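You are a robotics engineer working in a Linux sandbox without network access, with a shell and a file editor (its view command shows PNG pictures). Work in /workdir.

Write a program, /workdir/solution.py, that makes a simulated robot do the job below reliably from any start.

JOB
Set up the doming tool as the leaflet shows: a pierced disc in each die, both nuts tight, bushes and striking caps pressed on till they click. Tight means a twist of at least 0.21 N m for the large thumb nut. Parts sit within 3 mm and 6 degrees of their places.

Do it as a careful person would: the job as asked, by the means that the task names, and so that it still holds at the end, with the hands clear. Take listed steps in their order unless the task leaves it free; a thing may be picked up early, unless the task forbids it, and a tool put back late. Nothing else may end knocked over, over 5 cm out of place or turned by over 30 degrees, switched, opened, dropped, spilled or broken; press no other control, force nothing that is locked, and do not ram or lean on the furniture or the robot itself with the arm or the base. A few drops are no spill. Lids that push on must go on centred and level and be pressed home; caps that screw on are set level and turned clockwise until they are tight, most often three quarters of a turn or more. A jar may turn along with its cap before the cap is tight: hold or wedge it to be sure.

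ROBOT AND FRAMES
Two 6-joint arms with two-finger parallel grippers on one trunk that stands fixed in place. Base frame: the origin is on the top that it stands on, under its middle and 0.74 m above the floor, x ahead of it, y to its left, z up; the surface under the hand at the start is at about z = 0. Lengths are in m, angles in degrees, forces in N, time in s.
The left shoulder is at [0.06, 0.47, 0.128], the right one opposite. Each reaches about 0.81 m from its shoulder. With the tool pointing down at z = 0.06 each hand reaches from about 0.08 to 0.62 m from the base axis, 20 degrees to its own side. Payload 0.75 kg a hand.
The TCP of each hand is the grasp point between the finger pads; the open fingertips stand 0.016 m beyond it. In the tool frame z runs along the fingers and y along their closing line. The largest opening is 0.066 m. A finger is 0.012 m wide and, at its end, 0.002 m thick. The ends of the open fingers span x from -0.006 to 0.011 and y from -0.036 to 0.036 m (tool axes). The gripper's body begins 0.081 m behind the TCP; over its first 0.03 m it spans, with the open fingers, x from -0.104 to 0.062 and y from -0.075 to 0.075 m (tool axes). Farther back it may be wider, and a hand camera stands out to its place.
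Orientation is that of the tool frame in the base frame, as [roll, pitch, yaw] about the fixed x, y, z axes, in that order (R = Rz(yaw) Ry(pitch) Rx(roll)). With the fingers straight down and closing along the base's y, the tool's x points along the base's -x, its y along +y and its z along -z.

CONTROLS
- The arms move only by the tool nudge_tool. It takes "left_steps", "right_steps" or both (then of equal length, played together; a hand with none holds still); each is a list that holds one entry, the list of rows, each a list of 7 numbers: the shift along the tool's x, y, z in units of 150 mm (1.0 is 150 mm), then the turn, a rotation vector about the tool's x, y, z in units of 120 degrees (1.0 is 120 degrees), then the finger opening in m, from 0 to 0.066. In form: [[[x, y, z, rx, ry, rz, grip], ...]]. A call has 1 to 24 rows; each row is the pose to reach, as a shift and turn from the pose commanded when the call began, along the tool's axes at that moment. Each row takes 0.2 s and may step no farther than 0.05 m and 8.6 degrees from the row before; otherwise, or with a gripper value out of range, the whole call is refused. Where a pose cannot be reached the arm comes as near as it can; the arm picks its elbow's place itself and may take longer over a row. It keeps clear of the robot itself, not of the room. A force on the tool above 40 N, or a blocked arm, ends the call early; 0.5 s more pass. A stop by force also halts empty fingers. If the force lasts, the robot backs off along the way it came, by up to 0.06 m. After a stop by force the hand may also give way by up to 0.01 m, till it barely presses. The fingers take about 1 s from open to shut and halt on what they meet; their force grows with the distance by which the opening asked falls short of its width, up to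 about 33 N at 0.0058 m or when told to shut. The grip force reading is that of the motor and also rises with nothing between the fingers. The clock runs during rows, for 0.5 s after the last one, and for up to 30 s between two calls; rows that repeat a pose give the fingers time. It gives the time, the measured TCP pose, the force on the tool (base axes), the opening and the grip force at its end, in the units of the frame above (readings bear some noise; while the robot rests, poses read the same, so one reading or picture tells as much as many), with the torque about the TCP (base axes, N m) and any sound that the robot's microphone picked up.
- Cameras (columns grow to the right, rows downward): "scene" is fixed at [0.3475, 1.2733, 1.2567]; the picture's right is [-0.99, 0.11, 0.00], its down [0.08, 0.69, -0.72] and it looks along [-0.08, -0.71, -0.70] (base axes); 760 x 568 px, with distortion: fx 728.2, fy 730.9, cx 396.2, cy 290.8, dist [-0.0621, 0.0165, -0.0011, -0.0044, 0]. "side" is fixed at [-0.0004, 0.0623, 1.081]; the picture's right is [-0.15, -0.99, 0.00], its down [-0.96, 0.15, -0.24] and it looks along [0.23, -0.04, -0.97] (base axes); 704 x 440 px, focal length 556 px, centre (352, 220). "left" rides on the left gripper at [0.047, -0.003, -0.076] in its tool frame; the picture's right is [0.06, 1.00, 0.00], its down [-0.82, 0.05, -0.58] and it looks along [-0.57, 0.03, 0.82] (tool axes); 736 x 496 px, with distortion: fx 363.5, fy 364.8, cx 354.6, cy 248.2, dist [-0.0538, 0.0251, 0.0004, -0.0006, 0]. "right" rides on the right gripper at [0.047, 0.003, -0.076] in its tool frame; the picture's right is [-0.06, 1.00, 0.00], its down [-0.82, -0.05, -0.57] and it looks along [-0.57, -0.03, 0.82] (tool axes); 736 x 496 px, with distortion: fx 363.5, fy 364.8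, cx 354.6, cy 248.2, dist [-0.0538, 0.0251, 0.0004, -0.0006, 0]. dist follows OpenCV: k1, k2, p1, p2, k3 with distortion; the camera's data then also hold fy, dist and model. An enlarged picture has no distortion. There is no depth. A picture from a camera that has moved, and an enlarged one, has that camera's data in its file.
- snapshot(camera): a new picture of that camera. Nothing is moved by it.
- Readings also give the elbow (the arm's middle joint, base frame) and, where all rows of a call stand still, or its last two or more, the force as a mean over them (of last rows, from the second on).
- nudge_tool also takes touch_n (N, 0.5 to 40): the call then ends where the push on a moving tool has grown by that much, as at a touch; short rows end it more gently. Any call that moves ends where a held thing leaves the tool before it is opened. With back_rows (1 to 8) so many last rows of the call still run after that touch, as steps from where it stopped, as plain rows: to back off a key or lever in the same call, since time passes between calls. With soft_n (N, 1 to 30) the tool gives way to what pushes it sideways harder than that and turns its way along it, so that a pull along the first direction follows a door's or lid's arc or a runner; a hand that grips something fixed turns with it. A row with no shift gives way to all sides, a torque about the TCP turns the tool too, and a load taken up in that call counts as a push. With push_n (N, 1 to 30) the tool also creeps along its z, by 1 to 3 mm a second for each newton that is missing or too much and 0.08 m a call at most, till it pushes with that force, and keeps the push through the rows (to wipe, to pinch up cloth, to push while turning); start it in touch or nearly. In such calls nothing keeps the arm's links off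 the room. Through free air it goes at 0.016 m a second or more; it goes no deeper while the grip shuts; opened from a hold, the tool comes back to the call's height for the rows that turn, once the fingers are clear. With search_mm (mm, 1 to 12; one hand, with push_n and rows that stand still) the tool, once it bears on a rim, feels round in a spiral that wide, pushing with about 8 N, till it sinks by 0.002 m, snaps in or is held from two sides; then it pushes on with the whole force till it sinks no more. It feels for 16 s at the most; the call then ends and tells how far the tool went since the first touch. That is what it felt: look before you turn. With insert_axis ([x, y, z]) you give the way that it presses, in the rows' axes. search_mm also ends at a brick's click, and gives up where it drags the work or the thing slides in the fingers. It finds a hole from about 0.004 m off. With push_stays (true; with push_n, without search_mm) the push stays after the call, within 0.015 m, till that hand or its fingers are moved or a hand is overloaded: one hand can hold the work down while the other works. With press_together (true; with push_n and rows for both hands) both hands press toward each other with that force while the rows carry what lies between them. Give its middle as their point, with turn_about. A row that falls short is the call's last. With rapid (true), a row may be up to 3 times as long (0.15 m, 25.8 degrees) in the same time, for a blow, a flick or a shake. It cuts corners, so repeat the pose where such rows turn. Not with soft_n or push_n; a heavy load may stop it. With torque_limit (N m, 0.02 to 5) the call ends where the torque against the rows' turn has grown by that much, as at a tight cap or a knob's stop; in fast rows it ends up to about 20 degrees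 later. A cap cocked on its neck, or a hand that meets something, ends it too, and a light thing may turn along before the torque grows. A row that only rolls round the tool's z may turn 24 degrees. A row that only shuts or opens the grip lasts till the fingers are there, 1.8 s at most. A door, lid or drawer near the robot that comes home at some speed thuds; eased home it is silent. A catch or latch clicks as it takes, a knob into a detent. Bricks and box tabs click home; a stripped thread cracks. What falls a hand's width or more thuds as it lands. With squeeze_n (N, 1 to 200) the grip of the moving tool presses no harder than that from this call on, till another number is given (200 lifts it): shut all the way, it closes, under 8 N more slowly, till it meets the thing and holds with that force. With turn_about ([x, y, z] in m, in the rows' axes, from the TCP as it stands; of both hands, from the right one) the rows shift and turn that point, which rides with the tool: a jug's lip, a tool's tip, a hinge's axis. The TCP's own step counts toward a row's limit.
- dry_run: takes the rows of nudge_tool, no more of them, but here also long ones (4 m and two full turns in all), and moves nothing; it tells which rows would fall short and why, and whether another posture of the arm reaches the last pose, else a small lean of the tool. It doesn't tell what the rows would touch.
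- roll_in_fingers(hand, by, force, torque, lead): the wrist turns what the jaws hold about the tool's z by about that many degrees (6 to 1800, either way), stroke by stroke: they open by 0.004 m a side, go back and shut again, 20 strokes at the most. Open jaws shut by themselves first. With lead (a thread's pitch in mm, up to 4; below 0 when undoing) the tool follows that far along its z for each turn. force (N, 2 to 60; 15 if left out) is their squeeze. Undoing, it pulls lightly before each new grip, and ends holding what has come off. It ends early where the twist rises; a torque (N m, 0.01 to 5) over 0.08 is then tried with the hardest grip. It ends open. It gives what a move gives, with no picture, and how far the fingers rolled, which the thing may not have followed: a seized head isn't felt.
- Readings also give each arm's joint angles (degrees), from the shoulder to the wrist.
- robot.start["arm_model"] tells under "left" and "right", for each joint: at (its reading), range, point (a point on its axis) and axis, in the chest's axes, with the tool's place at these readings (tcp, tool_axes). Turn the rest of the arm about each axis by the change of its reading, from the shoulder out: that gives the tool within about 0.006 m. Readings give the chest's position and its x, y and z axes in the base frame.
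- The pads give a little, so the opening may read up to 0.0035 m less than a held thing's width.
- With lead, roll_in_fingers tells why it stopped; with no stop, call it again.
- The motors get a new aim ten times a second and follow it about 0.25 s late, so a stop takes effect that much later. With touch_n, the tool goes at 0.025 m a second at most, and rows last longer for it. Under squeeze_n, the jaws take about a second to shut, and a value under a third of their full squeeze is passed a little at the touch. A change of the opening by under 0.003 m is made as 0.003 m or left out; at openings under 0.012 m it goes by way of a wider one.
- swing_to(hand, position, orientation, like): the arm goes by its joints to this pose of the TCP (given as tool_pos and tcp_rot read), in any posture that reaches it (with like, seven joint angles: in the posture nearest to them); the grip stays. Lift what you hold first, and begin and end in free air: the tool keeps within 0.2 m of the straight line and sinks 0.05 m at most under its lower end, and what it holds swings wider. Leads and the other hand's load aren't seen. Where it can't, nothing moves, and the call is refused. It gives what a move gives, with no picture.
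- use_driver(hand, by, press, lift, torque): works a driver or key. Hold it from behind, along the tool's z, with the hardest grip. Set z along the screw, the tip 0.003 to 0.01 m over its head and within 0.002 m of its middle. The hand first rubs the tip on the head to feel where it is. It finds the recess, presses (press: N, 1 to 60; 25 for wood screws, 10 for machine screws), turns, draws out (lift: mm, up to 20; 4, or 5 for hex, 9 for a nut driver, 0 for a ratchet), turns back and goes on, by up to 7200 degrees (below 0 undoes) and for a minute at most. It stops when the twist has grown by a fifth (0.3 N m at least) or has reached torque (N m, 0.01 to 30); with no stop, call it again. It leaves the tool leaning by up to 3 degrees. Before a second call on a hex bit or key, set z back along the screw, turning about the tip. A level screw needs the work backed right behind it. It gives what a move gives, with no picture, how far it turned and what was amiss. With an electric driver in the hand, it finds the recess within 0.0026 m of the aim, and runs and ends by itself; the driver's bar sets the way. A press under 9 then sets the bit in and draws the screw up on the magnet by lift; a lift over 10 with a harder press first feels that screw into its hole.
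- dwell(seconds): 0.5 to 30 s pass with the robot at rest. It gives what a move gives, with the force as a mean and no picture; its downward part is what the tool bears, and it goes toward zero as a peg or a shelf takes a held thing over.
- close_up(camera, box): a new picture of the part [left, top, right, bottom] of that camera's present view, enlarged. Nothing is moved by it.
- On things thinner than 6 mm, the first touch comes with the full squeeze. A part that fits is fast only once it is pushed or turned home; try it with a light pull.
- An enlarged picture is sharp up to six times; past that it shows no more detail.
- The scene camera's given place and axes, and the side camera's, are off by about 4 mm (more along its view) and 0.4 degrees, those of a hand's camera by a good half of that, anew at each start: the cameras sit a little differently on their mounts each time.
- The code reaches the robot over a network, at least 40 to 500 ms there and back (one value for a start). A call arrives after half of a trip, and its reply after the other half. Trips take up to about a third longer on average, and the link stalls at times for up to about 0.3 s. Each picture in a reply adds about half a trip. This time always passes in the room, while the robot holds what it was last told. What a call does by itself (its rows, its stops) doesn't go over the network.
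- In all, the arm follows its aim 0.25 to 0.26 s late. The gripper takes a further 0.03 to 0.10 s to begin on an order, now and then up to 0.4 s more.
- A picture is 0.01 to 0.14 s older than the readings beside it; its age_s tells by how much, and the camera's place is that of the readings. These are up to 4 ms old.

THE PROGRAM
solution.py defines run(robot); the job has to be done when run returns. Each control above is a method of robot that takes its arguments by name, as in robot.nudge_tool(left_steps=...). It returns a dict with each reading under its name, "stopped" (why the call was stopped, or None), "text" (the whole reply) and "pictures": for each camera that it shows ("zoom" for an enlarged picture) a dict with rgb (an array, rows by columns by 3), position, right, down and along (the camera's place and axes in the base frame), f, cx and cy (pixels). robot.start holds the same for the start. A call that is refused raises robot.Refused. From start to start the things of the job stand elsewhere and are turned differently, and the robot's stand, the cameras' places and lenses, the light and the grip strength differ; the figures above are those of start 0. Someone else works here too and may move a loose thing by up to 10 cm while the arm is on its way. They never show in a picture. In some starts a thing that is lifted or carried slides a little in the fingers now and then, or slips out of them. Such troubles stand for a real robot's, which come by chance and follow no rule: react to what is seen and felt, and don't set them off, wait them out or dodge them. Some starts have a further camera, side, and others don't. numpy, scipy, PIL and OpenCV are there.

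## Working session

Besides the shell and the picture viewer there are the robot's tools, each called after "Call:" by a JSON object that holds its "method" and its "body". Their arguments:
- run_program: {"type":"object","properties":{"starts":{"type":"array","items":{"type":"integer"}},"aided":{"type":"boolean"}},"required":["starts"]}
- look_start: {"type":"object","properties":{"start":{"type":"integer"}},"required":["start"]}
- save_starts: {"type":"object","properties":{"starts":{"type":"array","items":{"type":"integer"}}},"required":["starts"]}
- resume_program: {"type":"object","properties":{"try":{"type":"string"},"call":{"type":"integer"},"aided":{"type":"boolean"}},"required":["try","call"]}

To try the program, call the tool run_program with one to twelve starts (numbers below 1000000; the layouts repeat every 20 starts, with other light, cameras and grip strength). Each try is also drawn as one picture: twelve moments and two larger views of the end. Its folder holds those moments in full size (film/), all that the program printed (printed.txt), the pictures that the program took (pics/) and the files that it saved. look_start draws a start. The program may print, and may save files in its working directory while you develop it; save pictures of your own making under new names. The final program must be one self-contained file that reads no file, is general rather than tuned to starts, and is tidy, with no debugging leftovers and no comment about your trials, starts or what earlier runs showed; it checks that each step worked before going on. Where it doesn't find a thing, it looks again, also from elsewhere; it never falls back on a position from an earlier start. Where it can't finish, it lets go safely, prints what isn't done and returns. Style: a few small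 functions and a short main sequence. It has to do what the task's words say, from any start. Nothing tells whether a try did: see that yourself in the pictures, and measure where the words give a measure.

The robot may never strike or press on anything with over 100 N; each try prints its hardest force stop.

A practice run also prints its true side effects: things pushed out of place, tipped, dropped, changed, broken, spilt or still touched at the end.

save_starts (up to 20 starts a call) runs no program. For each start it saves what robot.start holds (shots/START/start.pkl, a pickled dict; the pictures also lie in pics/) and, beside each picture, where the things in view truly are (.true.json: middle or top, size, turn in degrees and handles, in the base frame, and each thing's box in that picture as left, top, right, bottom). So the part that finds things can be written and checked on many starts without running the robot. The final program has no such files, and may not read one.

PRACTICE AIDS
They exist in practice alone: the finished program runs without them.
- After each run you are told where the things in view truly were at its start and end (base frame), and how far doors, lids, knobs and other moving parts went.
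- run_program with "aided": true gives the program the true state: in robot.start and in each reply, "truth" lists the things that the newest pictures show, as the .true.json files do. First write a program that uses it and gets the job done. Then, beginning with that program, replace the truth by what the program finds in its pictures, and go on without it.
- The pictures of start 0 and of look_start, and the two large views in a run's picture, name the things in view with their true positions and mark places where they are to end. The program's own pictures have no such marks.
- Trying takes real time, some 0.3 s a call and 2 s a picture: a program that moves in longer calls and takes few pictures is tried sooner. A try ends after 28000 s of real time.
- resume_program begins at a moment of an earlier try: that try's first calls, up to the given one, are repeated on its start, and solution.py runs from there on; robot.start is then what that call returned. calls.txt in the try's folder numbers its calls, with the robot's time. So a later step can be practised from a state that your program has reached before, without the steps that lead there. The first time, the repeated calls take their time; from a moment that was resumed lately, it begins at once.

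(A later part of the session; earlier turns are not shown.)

```bash
cd /workdir && cat src/40_vision.py src/50_calibrate.py
```

```text
# ---------------------------------------------------------------- pictures

class Picture:
    """A picture of a hand camera, as log brightness and two log colour ratios."""

    def __init__(self, arm, data):
        self.arm, self.opening = arm, arm.opening
        self.joints = arm.inverse(camera_pose(data) @ inv(arm.given_mount))
        self.focal = np.float32([data["f"], data.get("fy", data["f"])])
        self.centre = np.float32([data["cx"], data["cy"]]) - 0.5
        self.lens = data.get("dist", np.zeros(5))
        red, green, blue = cv2.split(np.log(cv2.GaussianBlur(data["rgb"].astype(np.float32), (0, 0), 0.8) + 6))
        self.image = cv2.merge([(red + green + blue) / 3, 2.5 * (red - green), 2 * (blue - green)])
        self.place_camera()
        self.mask_fingers()

    def place_camera(self):
        self.camera = self.arm.forward(self.joints + self.arm.offset) @ self.arm.mount

    @cached_property
    def edge_tensor(self):
        """For each pixel, the strength and direction of the edge there."""
        smooth = cv2.GaussianBlur(self.image, (0, 0), 1.2)
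        gx, gy = cv2.Sobel(smooth, -1, 1, 0) / 8, cv2.Sobel(smooth, -1, 0, 1) / 8
        xx, xy, yy = (cv2.transform(product, np.ones((1, 3))) for product in (gx * gx, gx * gy, gy * gy))
        return cv2.merge([xx, xy, yy]) * (self.clear / (xx + yy + 0.035 ** 2))[..., None]

    def mask_fingers(self):
        self.clear = np.zeros(self.image.shape[:2], np.uint8)
        self.clear[1:-1, 1:-1] = 1
        for finger in (half for shadow in FINGER_SHADOWS for half in both_fingers(shadow, self.opening)):
            corners = apply(inv(self.arm.mount), finger * MM)
            pixels = corners[:, :2] / corners[:, 2:] * self.focal + self.centre
            cv2.fillConvexPoly(self.clear, cv2.convexHull(pixels.astype(np.int32)), 0)
        self.clear = cv2.erode(self.clear, np.ones((7, 7)))

    def unmasked(self):
        """This picture for what lies between the fingers, and so can't be hidden by them."""
        picture = copy(self)
        picture.clear = np.pad(np.ones_like(self.clear[4:-4, 4:-4]), 4)
        vars(picture).pop("edge_tensor", None)
        return picture

    def without(self, things):
        """The mask of the pixels that show neither the fingers nor these things."""
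        clear = self.clear.copy()
        for frame, length, width, height, radius in (body for thing in things for body in thing.solid):
            ring = round_edge(0, radius + MM, 0, (0, 0))[0]
            rim = ring + np.sign(ring) * [length, width, 0]
            corners = apply(inv(self.camera) @ frame, np.vstack([rim - height * Z, rim + height * Z]))
            if corners[:, 2].min() > 0:
                cv2.fillConvexPoly(clear, cv2.convexHull(self.pixels(corners).astype(np.int32)), 0)
        return clear

    def pixels(self, points):
        """Where points in the camera's frame appear; far outside for those that it can't see."""
        depth = np.maximum(points[..., 2], 1e-3)
        a, b = np.clip(points[..., 0] / depth, -1.5, 1.5), np.clip(points[..., 1] / depth, -1.5, 1.5)
        k1, k2, p1, p2, _ = map(float, self.lens)
        square = a * a + b * b
        gain = 1 + square * (k1 + k2 * square) + 2 * (p1 * b + p2 * a)
        return np.stack([a * gain + p2 * square, b * gain + p1 * square], -1) * self.focal + self.centre

    def in_view(self, points, others=()):
        """Which of these world points the picture shows, past the fingers and these other things."""
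        seen = sample(self.clear, self.pixels(apply(inv(self.camera), points))) > 0
        seen[seen] = ~hidden(self.camera[:3, 3], points[seen], others)
        return seen

    def nearness(self, point):
        """How well the picture shows the surroundings of this point."""
        return self.in_view(point + box_of_shifts(20, 10)).mean() / norm(point - self.camera[:3, 3])

    def outline(self, shape, frame, others=()):
        """The edge points, with their directions, that a shape at this pose shows; in the shape's frame."""
        points, tangents = shape.outline(apply(inv(frame), self.camera[:3, 3]))
        seen = self.in_view(apply(frame, points), others)
        return points[seen], tangents[seen]

    def find_edges(self, points, tangents, reach, image=None):
        """Near each point (camera frame), the likeliest edge across its tangent: pixel, normal and strength."""
        pixels = self.pixels(points)
        along = unit(self.pixels(points + 1e-4 * tangents) - pixels)
        normal = along[:, ::-1] * [-1, 1]
        steps = np.arange(-1.5 * reach - 1, 1.5 * reach + 1.1, 0.5)
        line = pixels[:, None] + steps[:, None] * normal[:, None]
        profile = sum(sample(self.image if image is None else image, line + side * along[:, None])
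                      for side in (-1.5, 0, 1.5)) / 3
        slope = norm(np.atleast_3d(profile[:, 2:] - profile[:, :-2]), axis=-1)
        before, at, after = slope[:, :-2], slope[:, 1:-1], slope[:, 2:]
        strength = (at / (at + 0.06)) ** 2 * (at >= after) * (at > before)
        strength *= sample(self.clear, line[:, 2:-2])
        best = np.arange(len(points)), (strength * np.exp(-0.5 * (steps[2:-2] / reach) ** 2)).argmax(1)
        fine = np.clip((before - after)[best] / np.minimum((before - 2 * at + after)[best], -1e-9), -1, 1)
        return pixels + (steps[2:-2][best[1]] + fine / 4)[:, None] * normal, normal, strength[best]

    def edge_score(self, points, tangents, shifts):
        """How many of the points (camera frame) lie on a matching edge, for each shift of them all."""
        a, b = unit(self.pixels(points + 1e-4 * tangents) - self.pixels(points)).T
        weights = np.c_[b * b - a * a / 2, -3 * a * b, a * a - b * b / 2].astype(np.float32)
        values = sample(self.edge_tensor, self.pixels(np.float32(shifts)[:, None] + np.float32(points)))
        return values.reshape(len(shifts), -1) @ weights.ravel()


def sample(image, pixels):
    flat = pixels.astype(np.float32).reshape(len(pixels), -1, 2)
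    values = cv2.remap(image, flat, None, cv2.INTER_LINEAR) if flat.size else np.zeros(0, image.dtype)
    return values.reshape(pixels.shape[:-1] + image.shape[2:])


def refine(sights, frames, size, reaches, images=None):
    """Fit unknowns x (in units of their expected spread) to the edges in pictures.

    sights: (picture, points, tangents); frames(x): for each sight the pose of its points in the camera's frame.
    Returns x and, for each sight, how well each point lies on an edge."""
    x = np.zeros(size)
    start = frames(x)
    rates = np.array([[np.r_[b[:3, 3] - a[:3, 3], turn_vector(b[:3, :3] @ a[:3, :3].T)] / 0.01
                       for a, b in zip(start, frames(0.01 * e))] for e in np.eye(size)]).transpose(1, 2, 0)
    for reach in reaches:
        found = [picture.find_edges(apply(frame, points), tangents @ frame[:3, :3].T, reach, images and images[picture])
                 for (picture, points, tangents), frame in zip(sights, frames(x))]
        for _ in range(2):
            matrix, gradient, fits = np.eye(size), x.copy(), []
            for (picture, points, _), (edge, normal, strength), frame, rate in zip(sights, found, frames(x), rates):
                seen = apply(frame, points)
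                error = ((picture.pixels(seen) - edge) * normal).sum(1)
                pull = np.c_[normal, -(normal * seen[:, :2]).sum(1) / seen[:, 2]] * picture.focal[0] / seen[:, 2:]
                rows = np.c_[pull, np.cross(seen - frame[:3, 3], pull)] @ rate
                weight = strength / (1 + (error / (0.4 * reach)) ** 2) ** 2 / max(1, 0.4 * reach) ** 2
                matrix += rows.T @ (weight[:, None] * rows)
                gradient += rows.T @ (weight * error)
                fits.append(np.minimum(strength / 0.2, 1) * np.exp(-(error / 1.1) ** 4))
            x = x - np.linalg.solve(matrix, gradient)
    return x, fits


def scan(pictures, shape, frame, shifts, others=()):
    """The share of the shape's outline that lies on edges, for each of these world shifts of its pose."""
    total, count = np.zeros(len(shifts)), 20
    for picture in pictures:
        points, tangents = picture.outline(shape, frame, others)
        if len(points):
            view, thin = inv(picture.camera), slice(None, None, 1 + len(points) // 90)
            seen = view @ frame
            total += picture.edge_score(apply(seen, points[thin]), tangents[thin] @ seen[:3, :3].T,
                                        shifts @ view[:3, :3].T)
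            count += len(points[thin])
    return total / count - 0.002 * norm(shifts, axis=1) / MM


def fit(pictures, shape, frame, spread, others=(), reaches=(3, 2, 1.5)):
    """The shape's pose fitted to the pictures' edges, and the share of its outline that then lies on one.

    spread: 6 x n, the twists about the shape's middle by which the pose may be off."""
    sights = [(picture, *picture.outline(shape, frame, others)) for picture in pictures]
    sights = [sight for sight in sights if len(sight[1]) > 5]
    if not sights:
        return frame, 0.0
    views, centred = [inv(sight[0].camera) for sight in sights], frame @ pose(position=shape.middle)

    def placed(x):
        return nudged(centred, spread @ x) @ pose(position=-shape.middle)

    x, fits = refine(sights, lambda x: [view @ placed(x) for view in views], spread.shape[1], reaches)
    fits = np.concatenate(fits)
    return placed(x), fits.sum() / (len(fits) + 15)


def spread(shift, rise, lean, spin=0):
    """Expected errors of a pose: sideways and upward in mm, leaning and spinning in degrees."""
    return np.diag([shift * MM, shift * MM, rise * MM, lean * DEG, lean * DEG, spin * DEG])


def box_of_shifts(reach, step, rises=(0,)):
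    side = np.arange(-reach, reach + step / 2, step)
    return np.stack(np.meshgrid(side, side, rises), -1).reshape(-1, 3) * MM
# ---------------------------------------------------------------- calibration

# Ranges of log brightness, log(R/G) and log(B/G), each relative to the table's.
COLOURS = {
    "left board": [(-0.7, 2), (0.18, 0.5), (-0.42, -0.04)],
    "bolster": [(-1.3, 0.5), (-0.02, 0.18), (0.07, 0.4)],
    "plate": [(-1.3, 2), (-0.2, 0.04), (0.12, 0.5)],
    "die": [(-0.6, 2), (0.03, 0.2), (0.02, 0.22)],
    "disc": [(-0.6, 2), (0.05, 0.28), (-0.1, 0.2)],
    "sleeve": [(-3, 2), (0.74, 3), (-0.4, 0.3)],
    "nut": [(-1.2, 2), (0.03, 0.5), (-1.3, -0.3)],
    "bush": [(-1.5, 2), (0.42, 0.85), (-0.8, -0.24)],
    "cap": [(-1.2, 2), (0.03, 0.46), (-3, -0.42)],
}
COLOURS["right board"] = COLOURS["left board"]
COLOURS["washer"] = COLOURS["punch"] = COLOURS["die"]
FINGERTIP = np.array([4, 0, 16]) * MM
MOUNT_SPREAD = np.repeat([4 * MM, 0.25 * DEG], 3)
OFFSET_SPREAD = np.array([0.3, 1, 1, 4, 3, 4]) * DEG
FLAT_SPREAD = np.array([20 * MM, 20 * MM, 0.2 * MM, 0.05 * DEG, 0.05 * DEG, 8 * DEG])


def likeness(picture, colours, name):
    """How well pixel values of this picture fit a named colour, from 0 to 1."""
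    values = (colours - picture.arm.table_colour) / np.float32([1, 2.5, 2])
    low, high = np.float32(COLOURS[name]).T
    inside = np.minimum(values - low, high - values) / np.float32([0.2, 0.05, 0.05])
    return np.clip(inside.min(-1) + 0.5, 0, 1)


def table_grid(x_range, y_range, z, step):
    return np.stack(np.meshgrid(np.arange(*x_range, step), np.arange(*y_range, step), z, indexing="ij"), -1).squeeze()


def learn_table_colour(arm, pictures):
    """The table is the greenest large thing in view; all colours are judged against it."""
    grid, colours = table_grid((0.1, 0.44), (-0.6, 0.6), 0, 0.005), []
    for picture in pictures:
        pixels = picture.pixels(apply(inv(picture.camera), grid))
        colours.append(sample(picture.image, pixels)[sample(picture.clear, pixels) > 0])
    colours = np.vstack(colours)
    arm.table_colour = np.median(colours[abs(colours[:, 1] - np.percentile(colours[:, 1], 22)) < 0.1], axis=0)


def mosaic(pictures, points, name, hidden=()):
    """The share of the pictures that show this colour at these points, and how many pictures show them at all."""
    total = count = 0
    for picture in pictures:
        pixels = picture.pixels(apply(inv(picture.camera), points))
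        clear = sample(picture.without(hidden), pixels)
        total = total + clear * likeness(picture, sample(picture.image, pixels), name)
        count = count + clear
    return total / np.maximum(count, 1), count


def find_slab(pictures, kind, y_range, headings, z=0.0):
    """Roughly where a large oblong thing lies, by its colour."""
    step, (length, width, height) = 0.004, SHAPES[kind].block[1] * [2, 2, 1]
    grid = table_grid((0.04, 0.56), (y_range[0] - 0.16, y_range[1] + 0.16), z + height, step)
    share, count = mosaic(pictures, grid, kind)
    evidence = ((share - 0.4) * (count > 0)).astype(np.float32)
    a, b = np.mgrid[-38:39, -38:39] * step
    best = []
    for heading in headings:
        along, across = a * np.cos(heading) + b * np.sin(heading), b * np.cos(heading) - a * np.sin(heading)
        beyond = np.maximum(abs(along) - length / 2, abs(across) - width / 2)
        score = cv2.filter2D(evidence, -1, np.float32(2 * (beyond < 0) - 1 * (beyond < 0.016)))[30:-30, 40:-40]
        spot = np.unravel_index(score.argmax(), score.shape)
        best.append((score[spot], heading, *grid[30:-30, 40:-40][spot][:2]))
    _, heading, x, y = max(best)
    return Thing(kind, pose(turn(heading * Z), [x, y, z]))


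def calibrate_mount(arm, pictures):
    """Find where the hand camera truly sits, from the outline of its open fingers."""
    picture, opening = pictures[0], np.mean([each.opening for each in pictures])
    lines = [line for finger in both_fingers(FINGER_EDGE, opening) for line in zip(finger, finger[1:])]
    points, tangents, _ = Shape(lines=lines).edges
    blend = np.log(sum(np.exp(each.image[..., 0]) for each in pictures))
    dark = cv2.GaussianBlur(np.float32(blend < np.median(blend[picture.clear > 0]) - 0.55), (0, 0), 2)
    picture.clear[:] = 1
    for image, reaches in (dark, (40, 24, 12, 6)), (blend, (3, 2, 1.5)):
        x, _ = refine([(picture, points, tangents)], lambda x: [inv(nudged(arm.mount, x * MOUNT_SPREAD))],
                      6, reaches, {picture: image})
        arm.mount = nudged(arm.mount, x * MOUNT_SPREAD)
    for each in pictures:
        each.place_camera()
        each.mask_fingers()


def calibrate_joints(pictures, landmarks, reaches, images=None):
    """Fit the joint offsets, the cameras' turn about the fingertips and the landmarks to all pictures at once."""
    arms = list(dict.fromkeys(picture.arm for picture in pictures))
    before = [(arm.offset, arm.mount) for arm in arms], [thing.frame for thing in landmarks]
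    sights = [(picture, *picture.outline(thing.shape, thing.frame, set(landmarks) - {thing}), thing)
              for picture in pictures for thing in landmarks]
    sights = [sight for sight in sights if len(sight[1]) > 15]

    def place(x):
        for arm, (offset, mount), change in zip(arms, before[0], x[:9 * len(arms)].reshape(-1, 9)):
            arm.offset = offset + change[:6] * OFFSET_SPREAD
            arm.mount = pose(turn(change[6:] * 0.1 * DEG), FINGERTIP) @ shifted(mount, -FINGERTIP)
        for thing, frame, change in zip(landmarks, before[1], x[9 * len(arms):].reshape(-1, 6)):
            thing.frame = nudged(frame, change * FLAT_SPREAD)
        for picture in pictures:
            picture.place_camera()
        return [inv(sight[0].camera) @ sight[3].frame for sight in sights]

    x, fits = refine([sight[:3] for sight in sights], place, 9 * len(arms) + 6 * len(landmarks), reaches, images)
    place(x)
    return np.concatenate(fits).mean()


def calibrate_arm(arm, pictures):
    """Calibrate one arm on the parts board before it and on the bolster, and return these two."""
    learn_table_colour(arm, pictures)
    calibrate_mount(arm, pictures)
    board = find_slab(pictures, arm.side + " board", np.sort(arm.sign * np.array([0.08, 0.48])),
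                      np.arange(-12, 13, 3) * DEG)
    woods = {}
    for picture in pictures:
        wood = cv2.morphologyEx(likeness(picture, picture.image, board.kind), cv2.MORPH_CLOSE, np.ones((31, 31)))
        woods[picture] = cv2.GaussianBlur(cv2.morphologyEx(wood, cv2.MORPH_OPEN, np.ones((9, 9))), (0, 0), 2)
    for reaches in (40, 30), (20, 12, 8):
        calibrate_joints(pictures, [board], reaches, woods)
    calibrate_joints(pictures, [board], (6, 4, 3))
    beside = board.frame[1, 3] - arm.sign * 0.275
    bolster = find_slab(pictures, "bolster", (beside - 0.09, beside + 0.09), np.arange(0, 180, 4) * DEG)
    for reaches in (10, 6), (4, 3):
        calibrate_joints(pictures, [board, bolster], reaches)
    return board, bolster


def join_arms(arms, landmarks, pictures):
    """Swing each arm, with what it has found, about its shoulder till both agree on the bolster's place."""
    (_, left), (_, right) = landmarks
    levers = [np.cross(Z, bolster.middle - arm.shoulder)[:2] for arm, (_, bolster) in zip(arms, landmarks)]
    swings = np.linalg.solve(np.array(levers).T * [1, -1], (right.middle - left.middle)[:2])
    for arm, things, swing in zip(arms, landmarks, swings):
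        arm.offset = arm.offset + swing * np.eye(6)[0]
        for thing in things:
            thing.frame = pose(turn(swing * Z), arm.shoulder) @ shifted(thing.frame, -arm.shoulder)
    for picture in pictures:
        picture.place_camera()
```

```bash
cd /workdir && cat src/60_find.py src/70_bench.py
```

```text
# ---------------------------------------------------------------- finding parts

REVERSIBLE = "sleeve", "washer", "disc", "plate"
FLAT = "disc", "washer"
SURE = 1.15
LOOKALIKES = ("bolster", "die", "punch", "disc", "washer"), ("cap", "nut"), ("sleeve",), ("bush",)
GOOD_LOOK = {"die": 0.48, "punch": 0.48, "disc": 0.45, "washer": 0.55}


def with_axis(shape, axis, middle):
    """The pose of a turned part with this axis and middle."""
    tip = np.arccos(np.clip(axis[2], -1, 1)) * unit(np.cross(Z, axis) + 1e-9 * X)
    return pose(turn(tip), middle) @ pose(position=-shape.middle)


def colour_match(pictures, thing, others):
    """The share of the part's body that shows the part's colour in the pictures."""
    points, total, count = apply(thing.frame, thing.shape.flesh), 0, 3
    for picture in pictures:
        seen = points[picture.in_view(points, others)]
        pixels = picture.pixels(apply(inv(picture.camera), seen))
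        total += likeness(picture, sample(picture.image, pixels), thing.kind).sum() if len(seen) else 0
        count += len(seen)
    return total / count


def piercing(pictures, disc, others):
    """How thickly the pictures show edges on the face of a disc."""
    points, values = apply(disc.frame, box_of_shifts(12, 2)), [np.zeros(20)]
    for picture in pictures:
        seen = points[picture.in_view(points, others)]
        if len(seen):
            values.append(sample(picture.edge_tensor, picture.pixels(apply(inv(picture.camera), seen)))[:, ::2].sum(1))
    return np.concatenate(values).mean()


def colour_spots(pictures, kind, others, area):
    """Places where the pictures agree on a lump of this part's colour that no other thing explains, best first."""
    shape, step = SHAPES[kind], 0.004
    grid = table_grid(*area, np.arange(0.003, 0.02 + max(shape.height, shape.radius), 0.006), step)
    alike = [other for other in others if any(other.kind in family and kind in family for family in LOOKALIKES)]
    share, count = mosaic(pictures, grid.reshape(len(grid), -1, 3), kind, alike)
    share = (share * np.minimum(count / 2.5, 1)).reshape(grid.shape[:3])
    width = shape.radius / step
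    lump = gaussian_filter(share, (0.6 * width, 0.6 * width, 0.6), mode="nearest")
    lump -= 0.8 * gaussian_filter(share, (1.6 * width, 1.6 * width, 0.6), mode="nearest")
    peaks = (lump == maximum_filter(lump, (int(1.5 * width) | 1,) * 2 + (30,))) & (lump > 0.06)
    return grid[peaks][np.argsort(-lump[peaks])]


def best_pose(pictures, kind, frames, shifts, others, tries=1, doubt=None):
    """Of these poses, each shifted about, the one that fits the pictures best.

    The part's `score` is above 1 where edges and colour surely bear it out; `evidence` weighs it against rivals."""
    shape, scored, parts = SHAPES[kind], [], []
    doubt = spread(3, 2, 0.5 if kind in FLAT else 5) if doubt is None else doubt
    for frame in frames:
        scores = scan(pictures, shape, frame, shifts, others)
        scored.append((scores.max(), shifted(frame, shifts[scores.argmax()])))
    for _, frame in sorted(scored, key=lambda pair: -pair[0])[:tries]:
        for reaches in (4, 3), (2, 1.5):
            frame, sharp = fit(pictures, shape, frame, doubt, others, reaches)
        part = Thing(kind, frame)
        part.edges = (sharp + scan(pictures, shape, frame, ORIGIN[None], others)[0]) / 2 / GOOD_LOOK.get(kind, 0.6)
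        part.score = part.edges * min(1, 0.3 + colour_match(pictures, part, others) / 0.6)
        if kind == "disc":
            part.score *= min(1, piercing(pictures, part, others) / 0.5)
        part.evidence = (part.score - 0.6) * sum(len(p.outline(shape, frame, others)[0]) for p in pictures)
        parts.append(part)
    return best(parts)


def close_pose(pictures, kind, frames, shifts, others, doubt, tries=1):
    """The best pose of a part that is expected here and seen from near by. Glare may have spoilt its colour."""
    part = best_pose(pictures, kind, frames, shifts, others, tries, doubt)
    part.score = max(part.score, 0.75 * part.edges)
    if kind == "disc":
        match_lattice(pictures[0], part, others, doubt)
    return part


def fine_detail(image):
    return np.float32(image) - cv2.GaussianBlur(np.float32(image), (0, 0), 2)


def match_lattice(picture, disc, others, doubt):
    """Pin a disc down by its bars, as its thin rim is easily mistaken for an edge of the die."""
    spins, matches = turn(np.arange(0, 360, 4)[:, None] * DEG * Z), []
    drawings = [fine_detail(cv2.polylines(np.zeros((77, 77), np.uint8), np.int32(32 * (BARS @ spin[:2, :2].T + 19)),
                                          False, 255, 1, cv2.LINE_AA, 4)) for spin in spins]
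    for side, lean in product(disc.either_way_up, (-5 * DEG, 0, 5 * DEG)):
        side = nudged(side, np.r_[ORIGIN, lean * picture.camera[:3, 0]])
        pixels = picture.pixels(apply(inv(picture.camera) @ side, box_of_shifts(25, 0.5, [0.45]))).reshape(101, 101, 2)
        face = np.tanh(fine_detail(sample(picture.image, pixels)) / 0.05) * sample(picture.clear, pixels)[..., None]
        for spin, drawing in zip(spins, drawings):
            match = norm([cv2.matchTemplate(face[..., band], drawing, cv2.TM_CCORR_NORMED) for band in (0, 2)], axis=0)
            y, x = np.unravel_index(match.argmax(), match.shape)
            matches.append((match.max() * (1 - abs(lean)), side @ pose(spin, np.array([x - 12, y - 12, 0]) * MM / 2)))
    score, frame = max(matches, key=lambda pair: pair[0])
    doubt = np.c_[doubt, np.r_[ORIGIN, 2 * DEG * frame[:3, 2]]]
    frame, _ = fit([picture], LATTICE, frame, doubt, others, (2, 2, 2, 1.5))
    disc.score, disc.frame = score / 0.4, in_line(disc, frame[:3, 2], apply(frame, disc.shape.middle))


def best(parts):
    return max(parts, key=lambda part: part.evidence)


def outdoes(rival, part):
    """Whether a rival pose fits clearly better. Thin parts seldom lean, and their outline tells little of it."""
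    return rival.evidence > part.evidence + abs(part.evidence) * (0.4 if part.kind in FLAT else 0.05)


def tipped(shape, axis, middle, tilts):
    """Poses about this middle with the axis tipped to all sides by these angles, some 20 degrees apart."""
    base = with_axis(shape, axis, middle)[:3, :3]
    return [with_axis(shape, base @ turn(around * Z) @ turn(tilt * DEG * Y) @ Z, middle) for tilt in tilts
            for around in np.linspace(0, 2 * np.pi, round(1 + 18 * np.sin(tilt * DEG)), endpoint=False)]


def polish(pictures, part, others):
    """The part's pose, after trying whether it truly leans otherwise or lies the other way round."""
    for _ in range(3):
        axis, shifts = part.frame[:3, 2], box_of_shifts(4, 2, (-2.5, 0, 2.5, 5))
        rivals = [best_pose(pictures, part.kind, tipped(part.shape, axis, part.middle, (12, 24)), shifts, others, 3)]
        if part.kind not in REVERSIBLE:
            flipped = tipped(part.shape, -axis, part.middle, (0,))
            rivals.append(best_pose(pictures, part.kind, flipped, box_of_shifts(10, 2), others))
        if not outdoes(best(rivals), part):
            break
        part = best(rivals)
    return part


def floors(spot, kind, others):
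    """The heights at which a part near this spot may stand."""
    tops = {0.0}
    for thing in others:
        if thing.shape.block is not None or thing.kind == kind + " stand":
            top = thing.frame[2, 3] + thing.solid[0][3] * 2
            if distance(np.r_[spot[:2], top], thing.solid[:1]) < 0.02:
                tops.add(round(top, 3))
    return sorted(tops)


def perches(pictures, kind, others):
    """The likeliest poses, by edges alone, of a part that has fallen on the bolster or on the plate."""
    scored, shifts, bodies = [], box_of_shifts(10, 2), [body for thing in others for body in thing.solid]
    for slab in (thing for thing in others if thing.kind in ("bolster", "plate")):
        length, width, height = slab.shape.block[1]
        tiles = table_grid((0.01 - length, length), (0.01 - width, width), height, 0.02).reshape(-1, 3)
        for spot in apply(slab.frame, tiles):
            scores = scan(nearest(pictures, spot), SHAPES[kind], pose(position=spot), shifts, others)
            scores *= distance(spot + shifts + 5 * MM * Z, bodies) > MM
            scored.append((scores.max(), *spot + shifts[scores.argmax()]))
    return [pose(position=spot) for _, *spot in sorted(scored)[-4:]]


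def nearest(pictures, spot):
    return sorted(pictures, key=lambda picture: -picture.nearness(spot))[:4]


def find_parts(pictures, kind, wanted, others, area):
    """Parts of this kind that are not among the others, best first: upright ones, then fallen ones if need be."""
    def sure():
        return apart([part for part in parts if part.score > SURE])

    spots, parts = colour_spots(pictures, kind, others, area)[:wanted + 5], []
    for spot in spots:
        frames = [pose(position=[*spot[:2], z]) for z in floors(spot, kind, others)]
        part = best_pose(nearest(pictures, spot), kind, frames, box_of_shifts(12, 2), others)
        parts.append(polish(nearest(pictures, spot), part, others) if part.score > 0.9 else part)
    for index, spot in enumerate(spots):
        if len(sure()) < wanted and not any(distance(spot, part.solid) < 5 * MM for part in sure()):
            near, floor = nearest(pictures, spot), max(z for z in floors(spot, kind, others) if z < spot[2])
            frames = tipped(SHAPES[kind], Z, spot, (22, 45, 68, 90, 115, 150, 180)[:4 if kind in REVERSIBLE else 7])
            frames = [shifted(frame, (floor - Thing(kind, frame).lowest) * Z) for frame in frames]
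            lying = best_pose(near, kind, frames, box_of_shifts(12, 3, (-4, 0, 4, 8)), others, 5)
            lying = polish(near, lying, others) if lying.score > 0.65 else lying
            parts[index] = lying if outdoes(lying, parts[index]) else parts[index]
    for frame in perches(pictures, kind, others) if len(sure()) < wanted else ():
        parts.append(best_pose(nearest(pictures, frame[:3, 3]), kind, [frame], box_of_shifts(4, 2), others))
    return apart([part for part in parts if part.score > 0.85])


def find_plate(pictures, y_range):
    """The guide plate, on its rails, on the table or aslant between them; none if it isn't there."""
    plates = []
    for height, doubt in (0.021, spread(4, 2, 1, 3)), (0.008, spread(5, 8, 6, 3)):
        plate = find_slab(pictures, "plate", y_range, np.arange(0, 180, 4) * DEG, height)
        for reaches in (12, 8), (8, 5), (3, 2):
            plate.frame, plate.score = fit(pictures, plate.shape, plate.frame, doubt, reaches=reaches)
        plates += [plate] * int(plate.score > 0.4)
    return apart(plates)


def apart(parts):
    """These parts, best first, without those that overlap a better one."""
    kept = []
    for part in sorted(parts, key=lambda part: -part.score):
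        if all(distance(apply(part.frame, part.shape.flesh), other.solid).min() > 0 for other in kept):
            kept.append(part)
    return kept


def in_line(part, line, middle):
    """The part's pose, moved to this middle and tipped a little so that its axis runs along this line."""
    axis = part.frame[:3, 2]
    return pose(turn(np.cross(axis, np.sign(axis @ line) * line)), middle) @ shifted(part.frame, -part.middle)


def levelled(part):
    """The part's pose, set quite upright if it is nearly so: then it stands on something flat."""
    return in_line(part, Z, part.middle) if tilt(part.frame) < 4 * DEG else part.frame
# ---------------------------------------------------------------- the bench

# Places from which a hand looks at a strip of the table: x, y from the strip's middle, z, heading and pitch.
VIEWS = [(0.20, 0, 0.23, 0, -10), (0.31, 0.11, 0.23, -90, -8), (0.38, 0, 0.24, -165, -10),
         (0.29, -0.14, 0.21, -88, -5), (0.21, -0.17, 0.21, 5, -10), (0.32, -0.13, 0.22, 75, -8)]
FIXTURES = {
    "left board": [("disc stand", 5, 0), ("disc stand", 5, 75), ("washer stand", -60, -30), ("washer stand", -60, 85),
                   ("sleeve peg", 5, -78), ("sleeve peg", -55, -78), ("nut peg", -102, -50), ("nut peg", -102, 45)],
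    "right board": [("holder", 88, 0), ("holder", 88, 85)],
}
PARTS = {"plate": 1, "sleeve": 2, "bush": 2, "cap": 2, "nut": 2, "die": 2, "punch": 2, "disc": 2, "washer": 2}


class Bench:
    """The arms and all that is known of the things before them."""

    def __init__(self, robot):
        self.arms = [Arm(robot, "left"), Arm(robot, "right")]
        self.fixed, self.loose, self.assembly, self.tried = [], [], [], []
        self.held = self.grasp = None

    def things(self, *leave_out):
        return [thing for thing in self.assembly + self.fixed + self.loose if thing not in leave_out]

    def missing(self, kind):
        return PARTS[kind] - sum(thing.kind == kind for thing in self.things() + [self.held] * bool(self.held))

    def hand_is_full(self):
        width = GRIPS[self.held.kind][0] * MM if self.held else np.inf
        return self.arm.opening > 0.7 * width and "left the tool" not in self.arm.stopped

    def place(self, x, height):
        """The pose of a seat, given in mm on the bolster."""
        return self.assembly[0].frame @ pose(position=np.array([x, 0, height]) * MM)

    @property
    def far_edge(self):
        return self.fixed[0].frame[0, 3] + 0.125

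    @property
    def surroundings(self):
        """Bodies to keep out of: the leaflet, what stands behind it, the camera's column and the arms' bases."""
        slope = pose(turn(29 * DEG * Y), [self.far_edge + 0.01, 0, 0]) @ pose(position=0.5 * X)
        return [(slope, 0.5, 1, 0.5, 0), (pose(position=[self.far_edge + 0.575, 0, 0]), 0.5, 1, 1, 0),
                (pose(position=[0, -0.03, 0]), 0.01, 0.08, 1, 0.05),
                *[(pose(position=arm.shoulder * [1, 1, 0]), 0, 0, 0.09, 0.117) for arm in self.arms]]

    def obstacles(self, place, *leave_out):
        """The bodies that a hand at this place could meet."""
        near = [thing for thing in self.things(*leave_out) if norm(thing.middle - place) < 0.18 + thing.shape.extent]
        return [body for thing in near for body in thing.solid] + self.surroundings

    def use(self, arm):
        """Give the room over the table to this arm, and park the other."""
        if arm is not self.arm:
            self.park()
            self.arm = arm

    def park(self):
        self.travel(pose(hand_axes(0), [0.28, 0.56 * self.arm.sign, 0.22]))

    def travel(self, goal):
        """Carry the hand, and what it holds, over all that stands on the way to this pose."""
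        arm, start = self.arm, self.arm.tool
        way = np.linspace(start[:2, 3], goal[:2, 3], 12)
        tops = [apply(body[0], body[3] * Z)[2] + (body[4] if abs(body[0][2, 2]) < 0.9 else 0)
                for thing in self.things() for body in thing.solid
                if norm(way - body[0][:2, 3], axis=1).min() < 0.15 + body[1]]
        points = hand_points(arm.opening)[0]
        if self.held:
            points = np.vstack([points, apply(inv(self.grasp), self.held.shape.edges[0])])
        ends = [shifted(end, max(0, max(tops + [0.04]) + 0.02 - apply(end, points)[:, 2].min()) * Z)
                for end in (start, goal)]
        inward = [shifted(end, min(0, self.far_edge - 0.08 - end[0, 3]) * X) if self.fixed else end for end in ends]
        arm.move(*[within_reach(arm, stop) for stop in (ends[0], *inward, ends[1])])
        arm.move(goal, step=0.015)

    def look_round(self, middle):
        """Pictures from all sides of the strip of the table about this y."""
        arm, pictures = self.arm, []
        for x, y, z, heading, pitch in VIEWS:
            view = pose(hand_axes(heading * DEG * arm.sign, pitch * DEG), [x, middle + y * arm.sign, z])
            (arm.move if pictures else self.travel)(within_reach(arm, view))
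            pictures.append(arm.look())
            if self.held:
                pictures[-1].clear = pictures[-1].without([Thing(self.held.kind, arm.tool @ inv(self.grasp))])
        return pictures

    def survey(self):
        """Look at both boards and the bolster, calibrate the arms on them, and find the parts."""
        found, pictures = {}, []
        for arm in self.arms[::-1]:
            self.use(arm)
            arm.move(pose(hand_axes(0), [0.3, 0.275 * arm.sign - 0.045, 0.27]))
            own = [arm.look()]
            learn_table_colour(arm, own)
            board = find_slab(own, arm.side + " board", np.sort(arm.sign * np.array([0.1, 0.46])), [0])
            own += self.look_round(board.frame[1, 3])
            found[arm] = calibrate_arm(arm, own)
            pictures += own
        (left, bolster), (right, _) = landmarks = [found[arm] for arm in self.arms]
        join_arms(self.arms, landmarks, pictures)
        calibrate_joints(pictures, [left, right, bolster], (4, 3, 2))
        self.assembly = [bolster]
        self.fixed = [left, right] + [Thing(kind, board.frame @ pose(position=np.array([x, y, 9]) * MM))
                                      for board in (left, right) for kind, x, y in FIXTURES[board.kind]]
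        self.search(pictures)

    def look_again(self, y):
        """New pictures of the strip of the table about this y, with the assembly found in them anew."""
        if not self.held:
            self.use(self.arms[int(y < (self.fixed[0].frame[1, 3] + self.fixed[1].frame[1, 3]) / 2)])
            self.arm.grip = WIDE_OPEN
        pictures = self.look_round(y)
        if abs(self.assembly[0].frame[1, 3] - y) < 0.15 and not self.see_assembly(pictures):
            plated = any(thing.kind == "plate" for thing in self.assembly)
            slab = find_slab(pictures, "plate" if plated else "bolster", (y - 0.2, y + 0.2),
                             np.arange(0, 180, 3) * DEG, 0.06 * plated).frame
            half_turn = pose(turn(np.pi * Z * (slab[:3, 0] @ self.assembly[0].frame[:3, 0] < 0)), -0.06 * plated * Z)
            if not self.see_assembly(pictures, slab @ half_turn) and self.held:
                raise Setback("the bolster isn't where it was")
        return pictures

    def see_assembly(self, pictures, guess=None, behind=()):
        """Move the known assembly to where the pictures show it, behind these things. False if they don't."""
        group = Group([thing for thing in self.assembly if thing.kind != "disc" and thing not in behind])
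        frame, others = self.assembly[0].frame, self.loose + [self.held] * bool(self.held) + list(behind)
        seen, shifts = frame if guess is None else guess, box_of_shifts(6, 1)
        seen = shifted(seen, shifts[scan(pictures, group, seen, shifts, others).argmax()])
        if guess is not None:
            seen, _ = fit(pictures, group, seen, spread(5, 0.3, 0.02, 3), others, (10, 6, 4))
        for reaches in (4, 3), (2, 1.5):
            seen, share = fit(pictures, group, seen, spread(1, 0.3, 0.02, 0.2), others, reaches)
        note("assembly", self.arm, self.assembly[0], seen, share)
        if share < np.interp(norm((seen - frame)[:3, 3]), [MM, 4 * MM], [0.38, 0.48]):
            return False
        for thing in self.assembly:
            thing.frame = seen @ inv(frame) @ thing.frame
        return True

    def forget_moved(self, pictures):
        """Forget the loose parts that these pictures should show and don't."""
        for part in list(self.loose):
            near = [picture for picture in pictures if picture.nearness(part.middle) > 2.5]
            seen = best_pose(near, part.kind, [part.frame], box_of_shifts(4, 2), self.things(part))
            if len(near) > 1 and seen.score < 0.6:
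                self.loose.remove(part)

    def search(self, pictures):
        """Add the missing parts that the pictures show."""
        left, right = self.fixed[:2]
        area = (0.07, self.far_edge + 0.025), (right.frame[1, 3] - 0.28, left.frame[1, 3] + 0.26)
        for kind in filter(self.missing, PARTS):
            if kind == "plate":
                found = find_plate(pictures, area[1])
            else:
                found = find_parts(pictures, kind, self.missing(kind), self.things(), area)
            self.loose += [part for part in found if self.is_new(part, pictures)][:self.missing(kind)]
        note("found", self.arm, None)

    def is_new(self, part, pictures):
        """Whether a find is seen from two sides, and is neither a known part nor a drawing in the leaflet."""
        known = self.loose + [thing for thing in self.assembly if thing.kind == part.kind]
        return (sum(picture.in_view(part.middle[None])[0] for picture in pictures) > 1
                and distance(part.middle, [body for thing in known for body in thing.solid]) > 3 * MM
                and distance(part.middle, self.surroundings) > 0.7 * part.shape.radius)


def within_reach(arm, tool):
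    """This pose, drawn toward the shoulder or pushed from it as far as the arm needs."""
    inward = unit((arm.shoulder - tool[:3, 3]) * [1, 1, 0])
    options = [shifted(tool, step * inward) for step in sorted(np.arange(-20, 61) * 0.004, key=abs)]
    return next((option for option in options if arm.margin(option) > -2 * DEG), tool)
```

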